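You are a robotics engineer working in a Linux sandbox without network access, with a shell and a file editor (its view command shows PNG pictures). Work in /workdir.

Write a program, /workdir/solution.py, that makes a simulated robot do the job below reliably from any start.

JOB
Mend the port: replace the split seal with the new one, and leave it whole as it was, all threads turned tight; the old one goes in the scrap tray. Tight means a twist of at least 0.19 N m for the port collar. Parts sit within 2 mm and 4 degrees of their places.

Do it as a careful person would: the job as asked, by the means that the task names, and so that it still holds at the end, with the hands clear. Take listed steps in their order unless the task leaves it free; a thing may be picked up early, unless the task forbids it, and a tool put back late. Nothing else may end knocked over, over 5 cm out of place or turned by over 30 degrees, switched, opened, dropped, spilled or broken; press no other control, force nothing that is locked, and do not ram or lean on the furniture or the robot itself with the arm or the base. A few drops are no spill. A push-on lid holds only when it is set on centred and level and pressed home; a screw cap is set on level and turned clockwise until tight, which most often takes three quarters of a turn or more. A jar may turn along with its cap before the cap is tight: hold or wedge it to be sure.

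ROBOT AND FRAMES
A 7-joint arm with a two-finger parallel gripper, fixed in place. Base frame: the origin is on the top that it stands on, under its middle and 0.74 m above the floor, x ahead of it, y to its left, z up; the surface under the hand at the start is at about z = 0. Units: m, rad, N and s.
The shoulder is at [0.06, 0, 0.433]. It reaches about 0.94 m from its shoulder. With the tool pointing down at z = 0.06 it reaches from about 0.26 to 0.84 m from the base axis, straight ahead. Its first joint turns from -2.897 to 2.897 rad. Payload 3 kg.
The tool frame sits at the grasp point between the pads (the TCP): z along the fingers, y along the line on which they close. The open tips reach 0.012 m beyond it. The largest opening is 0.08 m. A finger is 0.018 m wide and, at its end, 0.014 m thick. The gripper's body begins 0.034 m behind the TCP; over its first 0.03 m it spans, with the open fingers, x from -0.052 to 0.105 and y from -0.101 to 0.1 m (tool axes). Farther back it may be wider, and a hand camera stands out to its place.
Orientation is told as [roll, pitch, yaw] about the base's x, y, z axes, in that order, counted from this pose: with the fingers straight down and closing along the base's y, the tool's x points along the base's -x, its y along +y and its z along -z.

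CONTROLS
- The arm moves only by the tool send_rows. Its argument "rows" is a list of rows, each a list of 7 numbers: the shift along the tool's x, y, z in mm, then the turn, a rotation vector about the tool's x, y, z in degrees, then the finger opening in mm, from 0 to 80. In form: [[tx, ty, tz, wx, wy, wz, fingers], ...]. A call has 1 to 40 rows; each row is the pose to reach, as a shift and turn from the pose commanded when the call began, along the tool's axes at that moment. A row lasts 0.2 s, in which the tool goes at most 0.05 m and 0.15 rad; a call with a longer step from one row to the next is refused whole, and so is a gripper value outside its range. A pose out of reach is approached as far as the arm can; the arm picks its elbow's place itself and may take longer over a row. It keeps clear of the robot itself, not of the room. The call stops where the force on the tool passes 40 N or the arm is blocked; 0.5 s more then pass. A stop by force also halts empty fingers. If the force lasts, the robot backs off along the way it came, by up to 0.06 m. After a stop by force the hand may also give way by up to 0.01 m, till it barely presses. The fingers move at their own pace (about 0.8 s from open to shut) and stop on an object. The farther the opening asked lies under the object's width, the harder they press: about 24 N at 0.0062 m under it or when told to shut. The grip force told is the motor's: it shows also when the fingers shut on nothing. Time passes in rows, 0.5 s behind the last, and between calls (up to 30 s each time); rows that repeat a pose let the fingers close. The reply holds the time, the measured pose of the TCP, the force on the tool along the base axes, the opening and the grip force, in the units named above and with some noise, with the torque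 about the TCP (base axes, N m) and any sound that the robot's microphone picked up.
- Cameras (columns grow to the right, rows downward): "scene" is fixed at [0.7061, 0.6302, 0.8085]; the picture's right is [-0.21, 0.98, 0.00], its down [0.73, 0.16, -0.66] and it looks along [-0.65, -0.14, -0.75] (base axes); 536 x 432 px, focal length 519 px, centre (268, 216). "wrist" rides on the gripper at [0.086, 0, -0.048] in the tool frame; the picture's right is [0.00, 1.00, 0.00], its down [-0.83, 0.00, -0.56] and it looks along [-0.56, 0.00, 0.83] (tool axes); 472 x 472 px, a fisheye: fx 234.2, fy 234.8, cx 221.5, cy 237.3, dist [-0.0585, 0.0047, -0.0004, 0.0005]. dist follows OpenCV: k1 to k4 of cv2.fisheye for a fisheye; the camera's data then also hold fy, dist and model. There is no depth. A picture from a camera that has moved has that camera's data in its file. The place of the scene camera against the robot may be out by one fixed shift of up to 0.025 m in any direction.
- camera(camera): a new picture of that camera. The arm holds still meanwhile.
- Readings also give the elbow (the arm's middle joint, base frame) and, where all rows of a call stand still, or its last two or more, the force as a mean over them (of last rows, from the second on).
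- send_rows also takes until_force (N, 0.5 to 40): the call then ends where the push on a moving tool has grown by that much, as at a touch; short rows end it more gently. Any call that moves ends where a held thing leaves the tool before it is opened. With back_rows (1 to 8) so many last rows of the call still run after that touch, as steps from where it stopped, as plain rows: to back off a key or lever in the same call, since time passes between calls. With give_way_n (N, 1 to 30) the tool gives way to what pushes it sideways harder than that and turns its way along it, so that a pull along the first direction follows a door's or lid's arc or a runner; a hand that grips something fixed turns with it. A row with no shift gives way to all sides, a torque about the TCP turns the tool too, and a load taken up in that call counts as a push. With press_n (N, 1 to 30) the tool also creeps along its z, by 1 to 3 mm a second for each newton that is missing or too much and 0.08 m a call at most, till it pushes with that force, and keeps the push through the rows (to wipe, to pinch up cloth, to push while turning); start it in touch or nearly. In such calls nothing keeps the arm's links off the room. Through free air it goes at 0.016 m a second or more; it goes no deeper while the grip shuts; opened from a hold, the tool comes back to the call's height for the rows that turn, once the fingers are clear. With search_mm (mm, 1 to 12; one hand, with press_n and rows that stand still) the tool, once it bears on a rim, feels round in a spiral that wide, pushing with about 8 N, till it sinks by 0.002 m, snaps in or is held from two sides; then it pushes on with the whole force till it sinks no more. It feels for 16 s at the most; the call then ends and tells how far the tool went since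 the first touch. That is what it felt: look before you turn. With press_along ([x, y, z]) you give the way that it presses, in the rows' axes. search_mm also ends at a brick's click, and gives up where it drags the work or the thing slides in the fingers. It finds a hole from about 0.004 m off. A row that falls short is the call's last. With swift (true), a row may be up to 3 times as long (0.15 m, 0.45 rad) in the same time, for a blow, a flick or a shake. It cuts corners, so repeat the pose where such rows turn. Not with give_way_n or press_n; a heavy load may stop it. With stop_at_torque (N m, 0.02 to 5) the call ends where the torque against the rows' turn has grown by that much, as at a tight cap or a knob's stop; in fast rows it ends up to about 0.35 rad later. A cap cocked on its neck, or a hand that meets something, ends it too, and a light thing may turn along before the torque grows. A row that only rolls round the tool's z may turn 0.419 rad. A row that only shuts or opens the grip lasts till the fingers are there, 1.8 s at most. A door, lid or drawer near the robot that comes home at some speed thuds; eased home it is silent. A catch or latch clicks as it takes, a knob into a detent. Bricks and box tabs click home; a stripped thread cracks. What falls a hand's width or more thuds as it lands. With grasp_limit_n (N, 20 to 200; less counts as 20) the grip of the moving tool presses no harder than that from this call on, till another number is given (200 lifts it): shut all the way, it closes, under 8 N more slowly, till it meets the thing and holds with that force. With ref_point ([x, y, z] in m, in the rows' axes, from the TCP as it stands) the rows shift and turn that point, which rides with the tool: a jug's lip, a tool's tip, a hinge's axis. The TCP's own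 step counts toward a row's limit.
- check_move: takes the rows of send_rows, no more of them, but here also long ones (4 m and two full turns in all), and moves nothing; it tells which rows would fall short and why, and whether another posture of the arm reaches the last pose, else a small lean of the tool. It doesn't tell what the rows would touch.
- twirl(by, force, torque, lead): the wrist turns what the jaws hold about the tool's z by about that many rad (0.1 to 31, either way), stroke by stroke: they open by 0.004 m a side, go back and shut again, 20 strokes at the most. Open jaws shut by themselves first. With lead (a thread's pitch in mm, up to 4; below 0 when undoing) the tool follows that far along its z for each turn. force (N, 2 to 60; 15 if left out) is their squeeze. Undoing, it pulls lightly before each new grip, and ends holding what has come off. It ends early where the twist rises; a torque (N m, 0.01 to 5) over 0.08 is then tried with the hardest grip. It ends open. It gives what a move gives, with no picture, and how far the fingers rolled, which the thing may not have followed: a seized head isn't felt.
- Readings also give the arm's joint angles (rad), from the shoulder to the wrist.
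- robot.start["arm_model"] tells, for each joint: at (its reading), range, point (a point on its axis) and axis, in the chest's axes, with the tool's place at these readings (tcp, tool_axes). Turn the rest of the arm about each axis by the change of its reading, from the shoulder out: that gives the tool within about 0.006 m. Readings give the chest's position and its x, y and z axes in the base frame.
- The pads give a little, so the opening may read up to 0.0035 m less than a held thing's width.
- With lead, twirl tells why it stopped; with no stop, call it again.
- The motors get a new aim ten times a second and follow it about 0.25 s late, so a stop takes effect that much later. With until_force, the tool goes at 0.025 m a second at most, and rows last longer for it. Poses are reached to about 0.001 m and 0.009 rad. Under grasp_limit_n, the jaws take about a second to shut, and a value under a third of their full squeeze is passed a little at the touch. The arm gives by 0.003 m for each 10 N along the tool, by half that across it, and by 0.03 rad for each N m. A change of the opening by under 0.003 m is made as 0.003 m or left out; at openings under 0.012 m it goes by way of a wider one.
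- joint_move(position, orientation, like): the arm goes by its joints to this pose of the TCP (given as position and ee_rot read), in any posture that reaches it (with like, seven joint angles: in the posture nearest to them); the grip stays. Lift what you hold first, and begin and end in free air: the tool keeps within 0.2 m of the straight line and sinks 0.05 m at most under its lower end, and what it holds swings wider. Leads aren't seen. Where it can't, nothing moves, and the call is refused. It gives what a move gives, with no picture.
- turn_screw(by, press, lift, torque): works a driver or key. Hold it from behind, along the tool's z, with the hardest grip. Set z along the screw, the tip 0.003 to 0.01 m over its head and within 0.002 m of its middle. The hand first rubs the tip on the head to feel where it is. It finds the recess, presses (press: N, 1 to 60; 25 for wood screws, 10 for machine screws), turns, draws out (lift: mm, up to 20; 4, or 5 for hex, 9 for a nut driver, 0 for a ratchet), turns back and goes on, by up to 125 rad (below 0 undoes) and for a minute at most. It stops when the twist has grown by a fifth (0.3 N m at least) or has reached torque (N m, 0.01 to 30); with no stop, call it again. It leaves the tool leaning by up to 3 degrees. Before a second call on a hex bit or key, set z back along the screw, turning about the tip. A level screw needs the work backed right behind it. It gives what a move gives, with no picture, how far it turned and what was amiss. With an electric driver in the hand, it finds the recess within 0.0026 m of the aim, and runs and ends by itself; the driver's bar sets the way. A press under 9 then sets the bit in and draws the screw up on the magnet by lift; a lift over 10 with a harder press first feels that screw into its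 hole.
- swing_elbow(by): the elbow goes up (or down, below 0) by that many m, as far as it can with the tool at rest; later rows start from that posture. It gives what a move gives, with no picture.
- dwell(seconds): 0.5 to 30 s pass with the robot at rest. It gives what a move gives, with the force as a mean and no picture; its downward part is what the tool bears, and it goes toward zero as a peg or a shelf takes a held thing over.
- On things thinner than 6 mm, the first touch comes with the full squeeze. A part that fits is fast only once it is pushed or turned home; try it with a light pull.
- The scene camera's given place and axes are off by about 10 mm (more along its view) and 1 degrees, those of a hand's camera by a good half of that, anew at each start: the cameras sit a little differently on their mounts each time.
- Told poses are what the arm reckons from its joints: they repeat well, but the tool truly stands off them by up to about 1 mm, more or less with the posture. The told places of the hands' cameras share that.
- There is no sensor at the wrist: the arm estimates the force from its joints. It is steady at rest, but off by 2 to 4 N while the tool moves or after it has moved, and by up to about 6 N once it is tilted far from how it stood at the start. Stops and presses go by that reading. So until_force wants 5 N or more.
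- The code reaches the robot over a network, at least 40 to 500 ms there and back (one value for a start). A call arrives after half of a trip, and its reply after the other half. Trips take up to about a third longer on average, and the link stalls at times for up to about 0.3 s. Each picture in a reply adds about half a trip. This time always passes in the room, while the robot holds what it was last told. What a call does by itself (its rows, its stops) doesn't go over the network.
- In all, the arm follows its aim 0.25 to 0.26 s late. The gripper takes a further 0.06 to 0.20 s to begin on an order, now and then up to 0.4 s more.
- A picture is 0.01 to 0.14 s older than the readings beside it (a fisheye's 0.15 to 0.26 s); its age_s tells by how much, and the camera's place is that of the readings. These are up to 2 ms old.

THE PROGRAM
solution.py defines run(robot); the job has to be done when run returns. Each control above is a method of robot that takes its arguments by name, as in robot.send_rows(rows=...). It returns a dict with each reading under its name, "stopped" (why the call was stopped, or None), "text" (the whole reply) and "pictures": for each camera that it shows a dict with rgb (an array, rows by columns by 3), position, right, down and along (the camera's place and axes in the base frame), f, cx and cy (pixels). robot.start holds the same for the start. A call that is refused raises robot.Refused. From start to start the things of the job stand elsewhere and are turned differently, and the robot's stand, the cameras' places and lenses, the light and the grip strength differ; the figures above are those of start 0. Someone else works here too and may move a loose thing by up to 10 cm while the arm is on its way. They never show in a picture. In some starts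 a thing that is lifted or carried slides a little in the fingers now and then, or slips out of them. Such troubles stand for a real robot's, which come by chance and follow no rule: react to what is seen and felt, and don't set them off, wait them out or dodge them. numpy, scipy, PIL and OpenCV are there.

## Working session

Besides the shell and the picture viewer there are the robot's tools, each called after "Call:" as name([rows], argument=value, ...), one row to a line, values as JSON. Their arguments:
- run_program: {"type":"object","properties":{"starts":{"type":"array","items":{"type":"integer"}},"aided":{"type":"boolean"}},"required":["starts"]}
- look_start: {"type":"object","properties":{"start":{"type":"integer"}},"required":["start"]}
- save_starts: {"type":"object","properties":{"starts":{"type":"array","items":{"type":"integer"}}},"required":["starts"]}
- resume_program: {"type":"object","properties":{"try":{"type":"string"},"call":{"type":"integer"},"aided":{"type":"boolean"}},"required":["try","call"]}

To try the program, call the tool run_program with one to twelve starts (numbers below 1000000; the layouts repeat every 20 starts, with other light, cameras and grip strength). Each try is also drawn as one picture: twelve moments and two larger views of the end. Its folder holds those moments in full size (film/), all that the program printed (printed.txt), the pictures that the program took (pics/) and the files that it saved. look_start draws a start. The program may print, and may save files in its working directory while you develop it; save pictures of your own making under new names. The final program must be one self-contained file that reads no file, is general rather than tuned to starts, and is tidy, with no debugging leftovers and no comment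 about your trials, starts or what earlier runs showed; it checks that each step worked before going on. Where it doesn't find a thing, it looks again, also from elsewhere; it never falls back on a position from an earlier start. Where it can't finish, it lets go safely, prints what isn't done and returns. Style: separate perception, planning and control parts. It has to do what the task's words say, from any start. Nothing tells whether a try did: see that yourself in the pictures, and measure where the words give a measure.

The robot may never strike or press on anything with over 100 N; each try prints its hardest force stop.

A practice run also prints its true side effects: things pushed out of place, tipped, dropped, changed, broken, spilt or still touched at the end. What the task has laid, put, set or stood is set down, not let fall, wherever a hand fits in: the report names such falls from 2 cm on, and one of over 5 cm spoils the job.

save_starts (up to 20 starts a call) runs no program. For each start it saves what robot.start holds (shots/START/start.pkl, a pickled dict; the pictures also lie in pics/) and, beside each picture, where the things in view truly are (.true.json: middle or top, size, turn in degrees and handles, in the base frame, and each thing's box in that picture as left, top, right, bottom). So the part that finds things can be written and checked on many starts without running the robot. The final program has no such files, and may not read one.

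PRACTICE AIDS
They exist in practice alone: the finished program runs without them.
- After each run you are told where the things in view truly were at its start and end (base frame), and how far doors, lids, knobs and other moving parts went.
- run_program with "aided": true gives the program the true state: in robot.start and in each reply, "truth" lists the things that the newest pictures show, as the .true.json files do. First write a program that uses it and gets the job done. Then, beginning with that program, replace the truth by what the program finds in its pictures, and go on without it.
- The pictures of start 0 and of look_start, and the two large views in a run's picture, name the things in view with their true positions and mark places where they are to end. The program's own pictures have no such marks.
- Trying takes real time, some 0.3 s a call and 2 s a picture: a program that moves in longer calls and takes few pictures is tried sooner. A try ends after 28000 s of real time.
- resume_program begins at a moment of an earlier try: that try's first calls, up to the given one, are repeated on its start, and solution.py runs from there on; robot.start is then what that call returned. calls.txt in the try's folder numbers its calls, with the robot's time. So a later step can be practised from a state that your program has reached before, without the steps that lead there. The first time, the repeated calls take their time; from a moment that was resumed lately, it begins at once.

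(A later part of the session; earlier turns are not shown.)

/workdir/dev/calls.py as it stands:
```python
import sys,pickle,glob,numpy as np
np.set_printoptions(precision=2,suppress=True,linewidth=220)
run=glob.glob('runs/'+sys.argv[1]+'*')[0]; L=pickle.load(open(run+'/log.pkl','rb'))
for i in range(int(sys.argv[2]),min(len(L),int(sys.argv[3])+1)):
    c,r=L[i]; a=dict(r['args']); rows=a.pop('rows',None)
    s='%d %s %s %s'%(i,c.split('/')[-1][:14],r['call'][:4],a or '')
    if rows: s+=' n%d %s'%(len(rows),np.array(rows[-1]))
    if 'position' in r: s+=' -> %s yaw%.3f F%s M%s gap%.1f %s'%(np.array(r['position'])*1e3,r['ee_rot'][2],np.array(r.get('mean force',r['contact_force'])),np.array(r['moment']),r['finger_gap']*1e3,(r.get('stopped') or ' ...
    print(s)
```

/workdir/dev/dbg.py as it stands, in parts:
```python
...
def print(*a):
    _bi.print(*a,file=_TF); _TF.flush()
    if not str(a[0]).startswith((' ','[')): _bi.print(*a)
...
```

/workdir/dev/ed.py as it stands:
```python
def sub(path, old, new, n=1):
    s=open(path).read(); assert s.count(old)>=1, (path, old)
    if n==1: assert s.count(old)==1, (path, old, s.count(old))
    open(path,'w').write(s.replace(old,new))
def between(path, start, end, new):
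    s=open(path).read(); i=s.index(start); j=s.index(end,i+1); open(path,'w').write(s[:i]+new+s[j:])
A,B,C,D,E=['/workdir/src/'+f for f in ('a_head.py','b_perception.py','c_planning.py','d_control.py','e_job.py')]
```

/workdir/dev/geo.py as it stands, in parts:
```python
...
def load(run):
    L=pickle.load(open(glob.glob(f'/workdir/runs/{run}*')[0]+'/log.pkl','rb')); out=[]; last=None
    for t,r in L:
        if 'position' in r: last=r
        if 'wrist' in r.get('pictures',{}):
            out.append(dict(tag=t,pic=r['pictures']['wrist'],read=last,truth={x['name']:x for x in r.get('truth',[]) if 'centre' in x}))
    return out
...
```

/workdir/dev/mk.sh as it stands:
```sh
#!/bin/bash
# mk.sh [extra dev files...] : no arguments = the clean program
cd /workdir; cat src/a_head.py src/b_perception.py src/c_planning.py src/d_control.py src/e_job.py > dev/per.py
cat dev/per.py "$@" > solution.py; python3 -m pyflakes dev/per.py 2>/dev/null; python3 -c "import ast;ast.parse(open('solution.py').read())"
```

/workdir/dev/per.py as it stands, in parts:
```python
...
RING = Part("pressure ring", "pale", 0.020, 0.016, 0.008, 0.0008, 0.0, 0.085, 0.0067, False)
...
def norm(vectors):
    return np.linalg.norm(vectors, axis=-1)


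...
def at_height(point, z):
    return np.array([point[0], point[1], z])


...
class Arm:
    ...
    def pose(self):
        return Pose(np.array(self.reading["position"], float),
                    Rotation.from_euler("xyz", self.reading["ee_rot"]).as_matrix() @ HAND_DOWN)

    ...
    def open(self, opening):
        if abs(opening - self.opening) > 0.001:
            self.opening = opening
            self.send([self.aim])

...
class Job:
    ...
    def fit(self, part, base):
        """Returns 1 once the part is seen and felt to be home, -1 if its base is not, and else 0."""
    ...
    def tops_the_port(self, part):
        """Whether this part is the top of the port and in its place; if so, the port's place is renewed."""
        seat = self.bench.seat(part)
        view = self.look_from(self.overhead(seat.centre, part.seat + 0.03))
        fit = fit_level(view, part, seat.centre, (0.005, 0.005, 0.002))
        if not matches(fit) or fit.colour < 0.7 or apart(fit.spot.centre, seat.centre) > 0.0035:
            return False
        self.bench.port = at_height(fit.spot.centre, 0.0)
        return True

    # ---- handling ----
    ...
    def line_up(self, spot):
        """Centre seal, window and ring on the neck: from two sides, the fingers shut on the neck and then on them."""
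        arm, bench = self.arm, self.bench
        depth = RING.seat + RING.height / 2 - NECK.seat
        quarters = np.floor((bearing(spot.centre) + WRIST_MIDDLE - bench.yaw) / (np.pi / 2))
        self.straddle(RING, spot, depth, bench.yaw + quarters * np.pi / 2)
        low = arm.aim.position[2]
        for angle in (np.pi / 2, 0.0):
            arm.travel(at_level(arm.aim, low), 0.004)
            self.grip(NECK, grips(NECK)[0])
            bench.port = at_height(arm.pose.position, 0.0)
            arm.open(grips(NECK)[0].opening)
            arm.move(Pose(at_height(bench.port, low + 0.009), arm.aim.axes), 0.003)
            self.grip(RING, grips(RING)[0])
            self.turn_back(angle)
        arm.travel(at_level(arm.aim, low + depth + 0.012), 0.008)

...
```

```bash
cd /workdir && cat > dev/drift.py <<'E'
# drift.py RUN : true offsets of the stack through the collar phase, whenever they change
import sys,pickle,numpy as np
L=pickle.load(open('runs/'+sys.argv[1]+'/log.pkl','rb')); last=None
for i,(tag,r) in enumerate(L):
    T={t['name']:t for t in r.get('truth',[]) if 'centre' in t}
    if not tag.startswith('fit:port collar') and not 'line_up' in tag and not (last and tag.startswith('scrap')): continue
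    s=' '.join('%s(%d,%d,%d y%d t%s)'%(n.split()[-1][:4],*np.round(np.array(T[n]['centre'])*1e3),T[n]['yaw'],T[n].get('tilt')) for n in ('teal dive housing','new seal','port window','silver pressure ring','port collar') if n in T)
    if s!=last: print(i,tag.split('/')[-1][:12],r['call'][:4],s)
    last=s
E
python3 dev/drift.py 050_start80; python3 dev/drift.py 050_start71; python3 dev/calls.py 050_start77 508 537 | cut -c1-180
```

```text
633 line_up send hous(162,573,39 y45 t0) seal(162,574,68 y-25 t0) wind(161,574,76 y-165 t0) ring(162,575,85 y-150 t0) coll(251,662,26 y169 t0)
642 line_up send hous(162,573,39 y45 t0) seal(162,574,68 y-25 t0) wind(162,574,77 y-165 t0) ring(162,574,85 y-150 t0) coll(251,662,26 y169 t0)
643 line_up send hous(162,573,39 y45 t0) seal(162,574,68 y-25 t0) wind(162,574,76 y-165 t0) ring(162,574,85 y-150 t0) coll(251,662,26 y169 t0)
646 line_up send hous(163,574,39 y45 t0) seal(162,575,68 y-25 t0) wind(163,575,76 y-165 t0) ring(163,575,85 y-150 t0) coll(251,662,26 y169 t0)
649 line_up send hous(163,574,39 y45 t0) seal(162,575,68 y-25 t0) wind(162,575,77 y-165 t0) ring(162,575,85 y-150 t0) coll(251,662,26 y169 t0)
650 line_up send hous(163,574,39 y45 t0) seal(162,575,68 y-25 t0) wind(162,575,76 y-165 t0) ring(162,575,85 y-150 t0) coll(251,662,26 y169 t0)
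658 find:port co send hous(163,574,39 y45 t0) seal(162,575,68 y-25 t0) wind(162,575,76 y-165 t0) ring(162,575,85 y-151 t0) coll(251,662,26 y169 t0)
672 take:port co send hous(163,574,39 y45 t0) seal(162,575,68 y-25 t0) wind(162,575,76 y-165 t0) ring(162,575,85 y-151 t0) coll(251,663,26 y169 t0)
673 take:port co send hous(163,574,39 y45 t0) seal(162,575,68 y-25 t0) wind(162,575,76 y-165 t0) ring(162,575,85 y-151 t0) coll(250,662,41 y169 t0)
674 tops_the_por send hous(163,574,39 y45 t0) seal(162,575,68 y-25 t0) wind(162,575,76 y-165 t0) ring(162,575,85 y-151 t0) coll(250,662,59 y169 t0)
675 tops_the_por send hous(163,574,39 y45 t0) seal(162,575,68 y-25 t0) wind(162,575,76 y-165 t0) ring(162,575,85 y-151 t0) coll(206,649,93 y20 t0)
676 tops_the_por swin hous(163,574,39 y45 t0) seal(162,575,68 y-25 t0) wind(162,575,76 y-165 t0) ring(162,575,85 y-151 t0) coll(206,649,92 y20 t0)
677 tops_the_por send hous(163,574,39 y45 t0) seal(162,575,68 y-25 t0) wind(162,575,76 y-165 t0) ring(162,575,85 y-151 t0) coll(206,649,104 y20 t0)
678 tops_the_por dwel hous(163,574,39 y45 t0) seal(162,575,68 y-25 t0) wind(162,575,76 y-165 t0) ring(162,575,85 y-151 t0) coll(206,649,105 y20 t0)
680 put_on_port: send hous(163,574,39 y45 t0) seal(162,575,68 y-25 t0) wind(162,575,76 y-165 t0) ring(162,575,85 y-151 t0) coll(163,576,138 y20 t0)
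681 put_on_port: dwel hous(163,574,39 y45 t0) seal(162,575,68 y-25 t0) wind(162,575,76 y-165 t0) ring(162,575,85 y-151 t0) coll(163,577,138 y20 t0)
683 feel send hous(163,574,39 y45 t0) seal(162,575,68 y-25 t0) wind(163,575,76 y-165 t0) ring(163,576,85 y-151 t0) coll(163,577,97 y19 t0)
684 feel send hous(162,574,39 y45 t1) seal(162,575,68 y-25 t0) wind(162,576,77 y-165 t0) ring(162,576,85 y-151 t0) coll(162,575,81 y20 t1)
685 put_on_port: send hous(163,574,39 y45 t0) seal(163,574,68 y-25 t0) wind(163,574,76 y-166 t0) ring(163,574,85 y-152 t0) coll(163,574,80 y20 t0)
700 make_fast:po send hous(162,574,39 y45 t0) seal(162,575,68 y-25 t0) wind(162,575,76 y-165 t0) ring(162,575,85 y-151 t0) coll(162,574,80 y20 t0)
701 make_fast:po send hous(163,574,39 y45 t0) seal(163,575,68 y-25 t0) wind(162,575,77 y-165 t0) ring(163,575,85 y-151 t0) coll(163,574,80 y-152 t0)
702 make_fast:po send hous(163,574,39 y45 t0) seal(162,575,68 y-25 t0) wind(162,575,76 y-165 t0) ring(163,575,85 y-151 t0) coll(163,574,79 y-152 t0)
704 make_fast:po send hous(162,574,39 y45 t0) seal(162,574,68 y-25 t0) wind(162,575,76 y-165 t0) ring(163,575,85 y-151 t0) coll(162,574,79 y-152 t0)
705 make_fast:po send hous(163,574,39 y45 t0) seal(163,575,68 y-25 t0) wind(163,576,77 y-165 t0) ring(163,576,85 y-151 t0) coll(163,574,79 y36 t0)
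706 make_fast:po send hous(163,574,39 y45 t0) seal(162,575,68 y-25 t0) wind(162,575,76 y-165 t0) ring(163,575,85 y-151 t0) coll(163,574,79 y36 t0)
708 make_fast:po send hous(162,574,39 y45 t0) seal(162,574,68 y-25 t0) wind(162,575,76 y-165 t0) ring(162,575,85 y-151 t0) coll(162,574,79 y36 t0)
709 make_fast:po send hous(163,574,39 y45 t0) seal(162,575,68 y-25 t0) wind(162,575,76 y-165 t0) ring(163,575,85 y-151 t0) coll(163,574,78 y-136 t0)
712 make_fast:po send hous(162,574,39 y45 t0) seal(162,575,68 y-25 t0) wind(162,575,76 y-165 t0) ring(162,575,85 y-151 t0) coll(162,574,78 y-136 t0)
713 make_fast:po send hous(163,574,39 y45 t0) seal(163,575,68 y-25 t0) wind(162,576,77 y-165 t0) ring(163,576,85 y-151 t0) coll(163,574,77 y52 t0)
714 make_fast:po send hous(163,574,39 y45 t0) seal(162,575,68 y-25 t0) wind(162,575,76 y-165 t0) ring(163,575,85 y-151 t0) coll(163,574,77 y51 t0)
717 make_fast:po send hous(163,574,39 y45 t0) seal(162,575,68 y-25 t0) wind(162,575,76 y-165 t0) ring(163,575,85 y-151 t0) coll(163,574,76 y-121 t0)
718 make_fast:po send hous(163,574,39 y45 t0) seal(163,575,68 y-25 t0) wind(162,575,76 y-165 t0) ring(163,575,85 y-151 t0) coll(163,574,76 y-121 t0)
720 make_fast:po send hous(163,574,39 y45 t0) seal(163,575,68 y-25 t0) wind(162,575,76 y-166 t0) ring(163,575,85 y-151 t0) coll(163,574,76 y-120 t0)
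721 make_fast:po send hous(163,574,39 y45 t0) seal(162,575,68 y-25 t0) wind(162,575,76 y-166 t0) ring(163,575,85 y-151 t0) coll(163,574,76 y67 t0)
725 make_fast:po send hous(163,574,39 y45 t0) seal(163,574,68 y-25 t0) wind(162,575,76 y-165 t0) ring(163,575,85 y-151 t0) coll(163,574,76 y34 t0)
729 try_twist send hous(163,574,39 y45 t0) seal(162,574,68 y-25 t0) wind(162,575,76 y-166 t0) ring(163,575,85 y-151 t0) coll(163,574,76 y34 t0)
731 try_twist send hous(163,574,39 y45 t0) seal(163,574,68 y-25 t0) wind(162,575,76 y-166 t0) ring(163,575,85 y-152 t0) coll(163,574,76 y33 t0)
732 try_twist send hous(163,573,39 y44 t0) seal(163,574,68 y-26 t0) wind(162,575,76 y-166 t0) ring(163,575,85 y-152 t0) coll(163,573,76 y33 t0)
733 try_twist send hous(163,573,39 y44 t0) seal(163,574,68 y-26 t0) wind(162,575,76 y-166 t0) ring(163,575,85 y-152 t0) coll(163,573,76 y32 t0)
735 try_twist send hous(163,573,39 y44 t0) seal(163,574,68 y-26 t0) wind(162,575,76 y-166 t0) ring(163,575,85 y-152 t0) coll(163,573,76 y31 t0)
738 try_twist send hous(163,573,39 y44 t0) seal(163,574,68 y-26 t0) wind(162,575,76 y-166 t0) ring(163,575,85 y-152 t0) coll(163,573,76 y30 t0)
740 try_twist send hous(163,573,39 y44 t0) seal(163,574,68 y-26 t0) wind(162,575,76 y-166 t0) ring(163,575,85 y-152 t0) coll(163,573,76 y29 t0)
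743 try_twist send hous(163,573,39 y44 t0) seal(163,574,68 y-26 t0) wind(162,575,76 y-166 t0) ring(163,575,85 y-152 t0) coll(163,573,76 y28 t0)
745 try_twist send hous(163,573,39 y44 t0) seal(163,574,68 y-26 t0) wind(162,575,76 y-166 t0) ring(163,575,85 y-152 t0) coll(163,573,76 y27 t0)
747 try_twist send hous(163,573,39 y44 t0) seal(163,574,68 y-26 t0) wind(162,575,76 y-166 t0) ring(163,575,85 y-152 t0) coll(163,573,76 y26 t0)
750 try_twist send hous(163,573,39 y44 t0) seal(163,574,68 y-26 t0) wind(162,575,76 y-166 t0) ring(163,575,85 y-152 t0) coll(163,573,76 y25 t0)
752 try_twist send hous(163,573,39 y44 t0) seal(163,574,68 y-26 t0) wind(162,575,76 y-166 t0) ring(163,575,85 y-152 t0) coll(163,573,76 y24 t0)
754 try_twist send hous(163,573,39 y44 t0) seal(163,574,68 y-26 t0) wind(162,575,76 y-166 t0) ring(163,575,85 y-152 t0) coll(163,573,76 y23 t0)
756 try_twist send hous(163,573,39 y44 t0) seal(163,574,68 y-26 t0) wind(162,575,76 y-166 t0) ring(163,575,85 y-152 t0) coll(163,573,76 y22 t0)
758 try_twist send hous(163,573,39 y44 t0) seal(163,574,68 y-26 t0) wind(162,575,76 y-166 t0) ring(163,575,85 y-152 t0) coll(163,573,76 y21 t0)
761 make_fast:po send hous(163,573,39 y44 t0) seal(163,574,68 y-26 t0) wind(162,575,76 y-166 t0) ring(163,575,85 y-152 t0) coll(163,573,76 y22 t0)
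762 make_fast:po send hous(163,573,39 y46 t0) seal(163,574,68 y-24 t0) wind(162,575,76 y-165 t0) ring(163,575,85 y-150 t0) coll(163,573,76 y19 t0)
767 try_twist send hous(163,573,39 y45 t0) seal(163,574,68 y-25 t0) wind(162,575,76 y-165 t0) ring(163,575,85 y-151 t0) coll(163,573,76 y19 t0)
768 try_twist send hous(163,573,39 y45 t0) seal(163,574,68 y-25 t0) wind(162,575,76 y-166 t0) ring(163,575,85 y-151 t0) coll(163,573,76 y19 t0)
769 try_twist send hous(163,573,39 y44 t0) seal(163,574,68 y-26 t0) wind(162,575,76 y-166 t0) ring(163,575,85 y-152 t0) coll(163,573,76 y18 t0)
771 try_twist send hous(163,573,39 y44 t0) seal(163,574,68 y-26 t0) wind(162,575,76 y-167 t0) ring(163,575,85 y-152 t0) coll(163,573,76 y18 t0)
778 feel send hous(163,573,39 y44 t0) seal(163,574,68 y-26 t0) wind(162,575,76 y-166 t0) ring(163,575,85 y-152 t0) coll(163,573,76 y18 t0)
462 line_up send hous(163,574,39 y45 t0) seal(163,574,68 y171 t0) wind(163,575,76 y46 t180) ring(163,575,85 y-105 t0) coll(75,486,26 y154 t0)
469 line_up send hous(163,574,39 y45 t0) seal(163,574,68 y171 t0) wind(163,575,77 y46 t180) ring(164,575,85 y-105 t0) coll(75,486,26 y154 t0)
470 line_up send hous(163,574,39 y45 t0) seal(163,574,68 y171 t0) wind(163,575,76 y46 t180) ring(164,575,85 y-103 t0) coll(75,486,26 y154 t0)
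473 line_up send hous(163,574,39 y45 t0) seal(163,575,68 y171 t0) wind(163,575,77 y47 t180) ring(164,575,85 y-103 t0) coll(75,486,26 y154 t0)
474 line_up send hous(163,574,39 y45 t0) seal(163,574,68 y171 t0) wind(163,575,76 y46 t180) ring(164,575,85 y-103 t0) coll(75,486,26 y154 t0)
476 line_up send hous(162,574,39 y45 t0) seal(163,574,68 y171 t0) wind(163,574,77 y47 t180) ring(163,574,85 y-103 t0) coll(75,486,26 y154 t0)
477 line_up send hous(162,574,39 y45 t0) seal(163,574,68 y171 t0) wind(163,574,76 y47 t180) ring(163,574,85 y-103 t0) coll(75,486,26 y154 t0)
485 find:port co send hous(162,574,39 y45 t0) seal(163,574,68 y171 t0) wind(163,574,76 y47 t180) ring(163,575,85 y-103 t0) coll(75,486,26 y154 t0)
499 take:port co send hous(162,574,39 y45 t0) seal(163,574,68 y171 t0) wind(163,574,76 y47 t180) ring(163,575,85 y-103 t0) coll(75,486,40 y154 t0)
500 tops_the_por send hous(162,574,39 y45 t0) seal(163,574,68 y171 t0) wind(163,574,76 y47 t180) ring(163,575,85 y-103 t0) coll(75,486,59 y154 t0)
501 tops_the_por send hous(162,574,39 y45 t0) seal(163,574,68 y171 t0) wind(163,574,76 y47 t180) ring(163,575,85 y-103 t0) coll(89,531,92 y-56 t0)
502 tops_the_por swin hous(162,574,39 y45 t0) seal(163,574,68 y171 t0) wind(163,574,76 y47 t180) ring(163,575,85 y-103 t0) coll(88,532,93 y-56 t0)
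503 tops_the_por swin hous(162,574,39 y45 t0) seal(163,574,68 y171 t0) wind(163,574,76 y47 t180) ring(163,575,85 y-103 t0) coll(88,532,92 y-56 t0)
504 tops_the_por send hous(162,574,39 y45 t0) seal(163,574,68 y171 t0) wind(163,574,76 y47 t180) ring(163,575,85 y-103 t0) coll(88,531,105 y-56 t0)
507 put_on_port: send hous(162,574,39 y45 t0) seal(163,574,68 y171 t0) wind(163,574,76 y47 t180) ring(163,575,85 y-103 t0) coll(163,576,137 y-56 t0)
510 feel send hous(163,574,39 y45 t0) seal(163,574,68 y171 t0) wind(163,574,76 y46 t180) ring(163,575,85 y-103 t0) coll(163,576,81 y-56 t0)
511 put_on_port: send hous(163,574,39 y45 t0) seal(163,574,68 y171 t0) wind(163,574,76 y46 t180) ring(163,575,85 y-103 t0) coll(163,574,80 y-56 t0)
525 make_fast:po send hous(163,574,39 y45 t0) seal(163,574,68 y171 t0) wind(163,575,76 y46 t180) ring(163,575,85 y-103 t0) coll(163,574,80 y-55 t0)
526 make_fast:po send hous(163,574,39 y45 t0) seal(163,575,68 y171 t0) wind(163,575,77 y46 t180) ring(163,575,85 y-103 t0) coll(163,574,79 y132 t0)
527 make_fast:po send hous(163,574,39 y45 t0) seal(163,574,68 y171 t0) wind(163,575,76 y46 t180) ring(163,575,85 y-103 t0) coll(163,574,79 y132 t0)
530 make_fast:po send hous(163,574,39 y45 t0) seal(163,575,68 y171 t0) wind(163,575,77 y46 t180) ring(163,576,85 y-103 t0) coll(163,574,79 y-40 t0)
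531 make_fast:po send hous(163,574,39 y45 t0) seal(163,574,68 y171 t0) wind(163,575,76 y47 t180) ring(163,575,85 y-103 t0) coll(163,574,79 y-40 t0)
534 make_fast:po send hous(163,574,39 y45 t0) seal(163,575,68 y171 t0) wind(163,575,77 y47 t180) ring(163,575,85 y-103 t0) coll(163,574,78 y148 t0)
535 make_fast:po send hous(163,574,39 y45 t0) seal(163,574,68 y171 t0) wind(163,575,76 y47 t180) ring(163,575,85 y-103 t0) coll(163,574,78 y148 t0)
538 make_fast:po send hous(163,574,39 y45 t0) seal(163,575,68 y171 t0) wind(163,575,77 y47 t180) ring(163,576,85 y-103 t0) coll(163,574,77 y-23 t0)
539 make_fast:po send hous(163,574,39 y45 t0) seal(163,575,68 y171 t0) wind(163,575,76 y47 t180) ring(163,575,85 y-103 t0) coll(163,574,77 y-24 t0)
541 make_fast:po send hous(162,574,39 y45 t0) seal(163,574,68 y171 t0) wind(163,575,76 y46 t180) ring(163,575,85 y-103 t0) coll(162,574,77 y-24 t0)
542 make_fast:po send hous(163,574,39 y45 t0) seal(163,575,68 y171 t0) wind(163,575,76 y47 t180) ring(163,575,85 y-103 t0) coll(163,574,77 y164 t0)
543 make_fast:po send hous(163,574,39 y45 t0) seal(163,575,68 y171 t0) wind(163,575,76 y47 t180) ring(163,575,85 y-103 t0) coll(163,574,76 y164 t0)
545 make_fast:po send hous(163,574,39 y45 t0) seal(163,574,68 y171 t0) wind(162,575,76 y47 t180) ring(163,576,85 y-103 t0) coll(163,574,76 y164 t0)
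546 make_fast:po send hous(163,574,39 y45 t0) seal(163,575,68 y171 t0) wind(163,575,77 y47 t180) ring(163,576,85 y-103 t0) coll(163,574,76 y-8 t0)
547 make_fast:po send hous(163,574,39 y45 t0) seal(163,575,68 y171 t0) wind(162,575,76 y47 t180) ring(163,576,85 y-103 t0) coll(163,574,76 y-8 t0)
550 make_fast:po send hous(163,573,39 y46 t0) seal(163,574,68 y172 t0) wind(163,574,76 y47 t180) ring(163,575,85 y-102 t0) coll(163,573,76 y-48 t0)
555 try_twist send hous(163,573,39 y45 t0) seal(163,574,68 y171 t0) wind(163,574,76 y47 t180) ring(163,575,85 y-103 t0) coll(163,573,76 y-49 t0)
556 try_twist send hous(163,573,39 y45 t0) seal(163,574,68 y171 t0) wind(163,574,76 y46 t180) ring(163,575,85 y-103 t0) coll(163,573,76 y-49 t0)
557 try_twist send hous(163,573,39 y44 t0) seal(163,574,68 y170 t0) wind(162,574,76 y46 t180) ring(163,575,85 y-103 t0) coll(163,573,76 y-50 t0)
558 try_twist send hous(163,573,39 y44 t0) seal(163,574,68 y170 t0) wind(163,574,76 y46 t180) ring(163,575,85 y-104 t0) coll(163,573,76 y-50 t0)
560 try_twist send hous(163,573,39 y44 t0) seal(163,574,68 y170 t0) wind(163,574,76 y46 t180) ring(163,575,85 y-104 t0) coll(163,573,76 y-51 t0)
562 try_twist send hous(163,573,39 y44 t0) seal(163,574,68 y170 t0) wind(163,574,76 y46 t180) ring(163,575,85 y-104 t0) coll(163,573,76 y-52 t0)
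565 try_twist send hous(163,573,39 y44 t0) seal(163,574,68 y170 t0) wind(163,574,76 y46 t180) ring(163,575,85 y-104 t0) coll(163,573,76 y-53 t0)
567 try_twist send hous(163,573,39 y44 t0) seal(163,574,68 y170 t0) wind(163,574,76 y46 t180) ring(163,575,85 y-104 t0) coll(163,573,76 y-54 t0)
569 try_twist send hous(163,573,39 y44 t0) seal(163,574,68 y170 t0) wind(163,574,76 y46 t180) ring(163,575,85 y-104 t0) coll(163,573,76 y-55 t0)
571 try_twist send hous(163,573,39 y44 t0) seal(163,574,68 y170 t0) wind(163,574,76 y46 t180) ring(163,575,85 y-104 t0) coll(163,573,76 y-56 t0)
574 try_twist send hous(163,573,39 y44 t0) seal(163,574,68 y170 t0) wind(163,574,76 y46 t180) ring(163,575,85 y-104 t0) coll(163,573,76 y-57 t0)
576 try_twist send hous(163,573,39 y44 t0) seal(163,574,68 y170 t0) wind(163,574,76 y46 t180) ring(163,575,85 y-104 t0) coll(163,573,76 y-58 t0)
584 feel send hous(163,573,39 y44 t0) seal(163,574,68 y170 t0) wind(163,574,76 y46 t180) ring(163,575,85 y-104 t0) coll(163,573,76 y-57 t0)
593 inspect:spli came hous(163,573,39 y44 t0) seal(163,574,68 y170 t0) wind(163,574,76 y46 t180) coll(163,573,76 y-57 t0)
597 find_tray came hous(163,573,39 y44 t0) seal(163,574,68 y170 t0) wind(163,574,76 y46 t180) ring(163,575,85 y-104 t0) coll(163,573,76 y-57 t0)
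508 line_up send  n3 [ 0.14  0.   16.74 -0.   -0.09  0.04 65.6 ] -> [165.  573.5 113.2] yaw0.784 F[0.4 0.2 0.3] M[ 0.02 -0.02 -0.1 ] gap65.8 
509 feel send {'until_force': 5} n22 [ 0.08 -0.06 42.96  0.   -0.    0.   65.6 ] -> [164.6 573.   70.1] yaw0.784 F[ 1.6 -0.7  0.6] M[ 0.02  0.19 -0.13] gap65.8 
510 line_up send {'grasp_limit_n': 20} n2 [0. 0. 0. 0. 0. 0. 0.] -> [164.3 573.3  70. ] yaw0.784 F[ 1.02 -0.25  0.53] M[-0.02  0.07 -0.09] gap41.5 
511 line_up send  n1 [ 0.   0.   0.   0.   0.   0.  56.4] -> [164.3 573.2  70. ] yaw0.784 F[ 1.03 -0.44  0.12] M[ 0.07  0.08 -0.12] gap56.5 
512 line_up send  n4 [ 0.24  0.49 -9.    0.   -0.    0.   56.4 ] -> [164.5 573.3  78.7] yaw0.784 F[ 0.7 -1.1 -0.5] M[ 0.05  0.13 -0.26] gap56.5 
513 line_up send {'grasp_limit_n': 20} n2 [0. 0. 0. 0. 0. 0. 0.] -> [164.4 573.4  78.6] yaw0.784 F[ 0.62 -1.12 -0.31] M[ 0.03  0.13 -0.28] gap39.5 
514 line_up send  n1 [ 0.   0.   0.   0.   0.   0.  65.6] -> [164.4 573.4  78.6] yaw0.784 F[ 0.67 -1.08 -0.34] M[ 0.04  0.13 -0.27] gap65.5 
515 line_up send  n4 [  0.     0.     0.     0.18   0.   -90.    65.6 ] -> [164.3 573.4  79.2] yaw2.355 F[ 0.2 -0.2  0.4] M[ 0.06  0.09 -0.21] gap65.5 
516 line_up send  n3 [-0.02 -0.    9.    0.   -0.    0.   65.6 ] -> [164.  573.8  70.1] yaw2.349 F[ 0.6 -0.8  0.7] M[ 0.12  0.19 -0.08] gap65.5 
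517 line_up send {'grasp_limit_n': 20} n2 [0. 0. 0. 0. 0. 0. 0.] -> [163.5 573.   69.7] yaw2.351 F[-0.66 -0.95  1.05] M[-0.03  0.38 -0.03] gap41.5 
518 line_up send  n1 [ 0.   0.   0.   0.   0.   0.  56.4] -> [164.6 573.1  69.6] yaw2.351 F[ 0.   -1.09  0.66] M[ 0.34  0.11 -0.16] gap56.5 
519 line_up send  n4 [-0.1   0.83 -9.08  0.   -0.    0.   56.4 ] -> [163.2 573.1  78.8] yaw2.351 F[ 0.2 -0.7  0.1] M[ 0.06  0.07 -0.28] gap56.5 
520 line_up send {'grasp_limit_n': 20} n2 [0. 0. 0. 0. 0. 0. 0.] -> [163.5 573.1  78.7] yaw2.351 F[ 0.14 -0.66  0.19] M[ 0.02  0.05 -0.3 ] gap39.5 
521 line_up send  n1 [ 0.   0.   0.   0.   0.   0.  65.6] -> [163.5 573.1  78.7] yaw2.351 F[ 0.15 -0.65  0.16] M[ 0.02  0.06 -0.29] gap65.5 
522 line_up send  n1 [ 0.   0.   0.   0.  -0.   0.  65.6] -> [163.6 573.1  78.7] yaw2.351 F[ 0.15 -0.65  0.12] M[ 0.02  0.06 -0.29] gap65.5 
523 line_up send  n5 [  0.08   0.   -34.     0.    -0.     0.    65.6 ] -> [163.6 572.9 113.7] yaw2.351 F[ 0.6 -0.8 -1.1] M[ 0.07 -0.01 -0.21] gap65.5 
524 feel_top:press send  n1 [ 0.  0.  0.  0.  0.  0. 26.] -> [163.6 573.  113.6] yaw2.351 F[ 0.65 -0.75 -1.13] M[ 0.07  0.   -0.21] gap26.0 
525 feel_top:press swin {'by': 0.3} -> [163.6 572.9 113.6] yaw2.351 F[ 0.6 -0.8 -1.2] M[ 0.07  0.   -0.21] gap26.0 
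526 feel_top:press swin {'by': 0.3} -> [163.6 572.9 113.6] yaw2.351 F[ 0.6 -0.8 -1.2] M[ 0.08  0.01 -0.21] gap26.0 
527 feel_top:press send  n1 [ 0.01  0.   -3.84  0.   -0.   -0.   26.  ] -> [163.5 572.5 117. ] yaw2.351 F[ 0.3 -0.4 -1.2] M[ 0.15 -0.01 -0.31] gap26.0 
528 feel_top:press swin {'by': 0.3} -> [163.5 572.6 117. ] yaw2.351 F[ 0.3 -0.4 -1.2] M[ 0.16 -0.01 -0.31] gap26.0 
529 feel_top:press swin {'by': 0.3} -> [163.5 572.6 117. ] yaw2.351 F[ 0.3 -0.4 -1.2] M[ 0.15 -0.02 -0.31] gap26.0 
530 feel_top:press swin {'by': 0.3} -> [163.4 572.6 117. ] yaw2.351 F[ 0.3 -0.4 -1.2] M[ 0.15  0.   -0.31] gap26.0 
531 feel_top:press swin {'by': 0.3} -> [163.5 572.6 117. ] yaw2.351 F[ 0.3 -0.5 -1.1] M[ 0.16 -0.01 -0.31] gap26.0 
532 feel_top:press swin {'by': 0.3} -> [163.4 572.6 117. ] yaw2.351 F[ 0.3 -0.4 -1.1] M[ 0.15 -0.01 -0.32] gap26.0 
533 feel_top:press swin {'by': 0.3} -> [163.5 572.6 117. ] yaw2.351 F[ 0.3 -0.4 -1.1] M[ 0.14 -0.02 -0.32] gap26.0 
534 feel send {'until_force': 5} n11 [-0.02  0.   21.88 -0.   -0.   -0.   26.  ] -> [162.9 572.5 101.3] yaw2.351 F[ 1.8 -0.8 -0.6] M[ 0.1   0.15 -0.26] gap26.0 stopped in row 10: t
535 feel_top:press send {'until_force': 8} n40 [ 0.  -0.  23.5  0.   0.  -0.  26. ] -> [163.2 573.2 101. ] yaw2.351 F[ 1.6 -0.2  0.5] M[-0.07  0.15 -0.23] gap26.0 stopped in row 7:
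536 feel_top:press send  n4 [  0.53   0.07 -16.18   0.     0.05  -0.04  26.  ] -> [164.1 572.6 117.3] yaw2.351 F[ 0.4  0.  -0.3] M[ 0.05  0.06 -0.21] gap26.0 
537 find:port coll swin {'by': 0.3} -> [164.  572.5 117.1] yaw2.351 F[ 0.4  0.  -0.3] M[ 0.05  0.06 -0.19] gap26.0 
```

```bash
cd /workdir && python3 - <<'E'
import pickle,glob,collections
c=collections.Counter()
for f in glob.glob('runs/0[345]*/log.pkl'):
    try: L=pickle.load(open(f,'rb'))
    except Exception: continue
    seen=set()
    for tag,r in L:
        if r.get('call')!='camera': continue
        for t in r.get('truth',[]):
            if t['name']=='port window' and t['tilt'] in (0,180): seen.add((t['tilt'],t['centre'][2],tuple(t['foot_top_z'])))
    c.update(seen)
for k,v in sorted(c.items()):
    if v>1: print(k,v)
E
grep -nE "find port window|fit_level port window|slipped|feel_top port window" runs/050_start71/trace.txt | cut -c1-150
```

```text
(0, 0.015, (0.008, 0.022)) 58
(0, 0.076, (0.069, 0.083)) 65
(0, 0.076, (0.069, 0.084)) 4
(0, 0.077, (0.069, 0.084)) 5
(0, 0.077, (0.07, 0.084)) 59
(0, 0.088, (0.081, 0.095)) 13
(0, 0.089, (0.082, 0.096)) 3
(0, 0.097, (0.09, 0.104)) 20
(0, 0.097, (0.09, 0.105)) 2
(0, 0.098, (0.091, 0.105)) 12
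(0, 0.118, (0.111, 0.125)) 12
(0, 0.119, (0.112, 0.126)) 5
(180, 0.015, (0.008, 0.022)) 9
(180, 0.076, (0.069, 0.083)) 6
(180, 0.077, (0.07, 0.084)) 6
(180, 0.089, (0.082, 0.096)) 2
(180, 0.097, (0.09, 0.104)) 2
(180, 0.098, (0.091, 0.105)) 2
(180, 0.119, (0.112, 0.126)) 2
61:  [c184 p29] find port window -> [162.7 574.2  76.5] t0.0 | T [162. 574.  77.] t0
67:  [c192 p29] lay  -> EXC Slipped('the part slipped out of the fingers') 
68:[c192 p29] lay_aside port window -> EXC Slipped('the part slipped out of the fingers') | T [297. 614.  15.] t180
69:Trying again: the part slipped out of the fingers.
84:  [c216 p34] find port window -> [296.9 614.5  15.5] t0.0 | T [297. 614.  15.] t180
96:  [c241 p38] find_tray  -> EXC Slipped('the part slipped out of the fingers') 
97:[c241 p38] scrap  -> EXC Slipped('the part slipped out of the fingers') 
98:Trying again: the part slipped out of the fingers.
158:  [c385 p62] find port window -> [297.2 614.6  15.5] t0.0 | T [297. 614.  15.] t180
170:  [c414 p66] find port window -> [163.3 575.3  76.5] t0.0 | T [163. 575.  77.] t178
172:    [c420 p66] feel_top port window -> -0.0009 | T [163. 575.  77.] t180
182:    [c444 p69] fit_level port window -> [163.3 575.3  77.1] t0.0 e0.79 c1.00 | T [163. 575.  77.] t180
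```

```bash
cd /workdir && cat > dev/place.py <<'E'
# place.py GLOB : where the held part truly is against the housing just before it goes down on the port (tool axes: along heading, across)
import sys,glob,pickle,numpy as np,re
np.set_printoptions(precision=1,suppress=True,linewidth=200,sign=' ')
N={'new seal':'new seal','port window':'port window','pressure ring':'silver pressure ring','port collar':'port collar'}
out={n:[] for n in N}
for d in sorted(glob.glob('runs/'+sys.argv[1])):
    try: L=pickle.load(open(d+'/log.pkl','rb'))
    except Exception: continue
    pick=None
    for i,(tag,r) in enumerate(L):
        if not tag.startswith('fit:') or 'position' not in r: continue
        n=tag.split('/')[0][4:]; T={t['name']:np.array(t['centre'])[:2]*1e3 for t in r.get('truth',[]) if 'centre' in t}
        if N[n] not in T: continue
        p=np.array(r['position'])[:2]*1e3; y=r['ee_rot'][2]; R=np.array([[np.cos(y),np.sin(y)],[-np.sin(y),np.cos(y)]])
        if 'take' in tag and 'grasp_limit_n' in r['args']: pick=(R@(T[N[n]]-p),y)
        if 'put_on_port' in tag and r['call']=='dwell' and r['finger_gap']<0.052 and r['grip_force']>1 and 'teal dive housing' in T:
            e=T[N[n]]-T['teal dive housing']; out[n].append(np.r_[R@e,R@(T[N[n]]-p),pick[0]])
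            if n=='port collar' and len(sys.argv)>2: print(d[5:],'world',e,'tool',R@e,'in hand',R@(T[N[n]]-p),'y%.1f'%y,'at pick',pick[0],'y%.1f'%pick[1])
for n,v in out.items():
    v=np.array(v); print(n,len(v),'mean',v.mean(0),'std',v.std(0),'max',np.sort(np.linalg.norm(v[:,:2],axis=1))[-5:])
E
python3 dev/place.py '050_*' v; python3 dev/place.py '03[456]_*'
```

```text
050_start70 world [ 0.  0.] tool [ 0.  0.] in hand [-1.8 -0.1] y-1.8 at pick [-2.7 -0.4] y-1.6
050_start71 world [ 1.  2.] tool [-1.9 -1.2] in hand [-0.1 -0.3] y-2.6 at pick [ 0.2  0. ] y1.1
050_start72 world [ 2.  0.] tool [-1.9 -0.5] in hand [ 0.3  0.3] y2.9 at pick [-0.2 -0.3] y0.3
050_start73 world [ 1.  1.] tool [-0.7 -1.2] in hand [ 0.1  0. ] y2.9 at pick [ 0.3  0.5] y0.3
050_start74 world [ 0.  0.] tool [ 0.  0.] in hand [ 0.3 -0.2] y2.9 at pick [ 1.7 -0.3] y0.3
050_start75 world [ 1.  1.] tool [-0.7 -1.2] in hand [-0.5  0.7] y2.9 at pick [ 0.4 -0.6] y0.3
050_start77 world [ 0.  0.] tool [ 0.  0.] in hand [ 0.5  0.1] y-2.6 at pick [ 0.9 -0.1] y1.0
050_start78 world [ 0.  1.] tool [-0.5 -0.9] in hand [ 0.8 -0.1] y-2.6 at pick [ 0.9  0. ] y0.5
050_start80 world [ 0.  3.] tool [ 2.6  1.5] in hand [ 0.9  0.2] y1.1 at pick [-0.2 -0.1] y-2.6
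050_start81 world [ 2.  0.] tool [-2.  0.] in hand [-0.5  0.2] y-3.1 at pick [-0.4 -0. ] y0.5
050_start83 world [-1.  0.] tool [ 1.   0.3] in hand [ 1.2 -0.3] y2.9 at pick [ 0.5  0.6] y0.3
050_start84 world [ 0.  0.] tool [ 0.  0.] in hand [-1.1  0.6] y-0.0 at pick [-0.9 -0.9] y3.1
new seal 15 mean [ -0.2  -0.1  -0.1 -16.5   0.2 -16.6] std [ 0.9  0.6  0.5  0.5  0.4  0.5] max [ 1.   1.4  1.4  1.4  2. ]
port window 12 mean [ 0.4  0.2  0.3  0.1  0.1  0. ] std [ 0.8  0.6  0.7  0.6  0.7  0.4] max [ 1.4  1.4  1.4  1.4  2. ]
pressure ring 12 mean [ 0.1 -0.2 -0.  -0.1 -0.   0.1] std [ 1.3  1.   0.7  0.3  0.7  0.4] max [ 1.4  1.4  2.2  3.   3. ]
port collar 12 mean [-0.3 -0.3  0.   0.1  0.  -0.1] std [ 1.3  0.8  0.8  0.3  1.   0.4] max [ 1.4  2.   2.   2.2  3. ]
new seal 28 mean [  0.   -0.2  -0.1 -16.9  -0.1 -16.7] std [ 0.6  0.6  0.4  0.5  0.4  0.5] max [ 1.   1.4  1.4  1.4  1.4]
port window 25 mean [-0.2 -0.2 -0.3 -0.  -0.2 -0.1] std [ 0.7  0.8  0.8  0.4  0.8  0.4] max [ 1.4  1.4  2.   2.2  2.2]
pressure ring 26 mean [ 0.   0.  -0.1 -0.  -0.1 -0.1] std [ 0.9  0.7  0.6  0.4  0.7  0.5] max [ 1.4  1.4  2.   2.   2.2]
port collar 25 mean [-0.4 -0.4  0.2 -0.1  0.2 -0.2] std [ 1.3  1.   0.7  0.4  0.6  0.4] max [ 2.2  2.2  2.8  3.   3. ]
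```

```bash
cd /workdir && PYTHONPATH=dev python3 - <<'E'
from ed import *
sub(E,'''            bench.port = at_height(arm.pose.position, 0.0)
''','''            closing = at_height(arm.aim.axes[:, 1], 0.0)
            bench.port = bench.port + closing * (closing @ (arm.pose.position - bench.port))
''')
sub(E,'''        """Whether this part is the top of the port and in its place; if so, the port's place is renewed."""''',
'''        """Whether this part is the top of the port and in its place.

        If so, the port's place is renewed from it, except from the ring: lining that up has told it better.
        """''')
sub(E,'''        self.bench.port = at_height(fit.spot.centre, 0.0)
        return True
''','''        if part != RING:
            self.bench.port = at_height(fit.spot.centre, 0.0)
        return True
''')
E
dev/mk.sh dev/dbg.py dev/drop.py; awk 'length>120{print FILENAME": "FNR}' src/*.py
```

```text
(no output)
```

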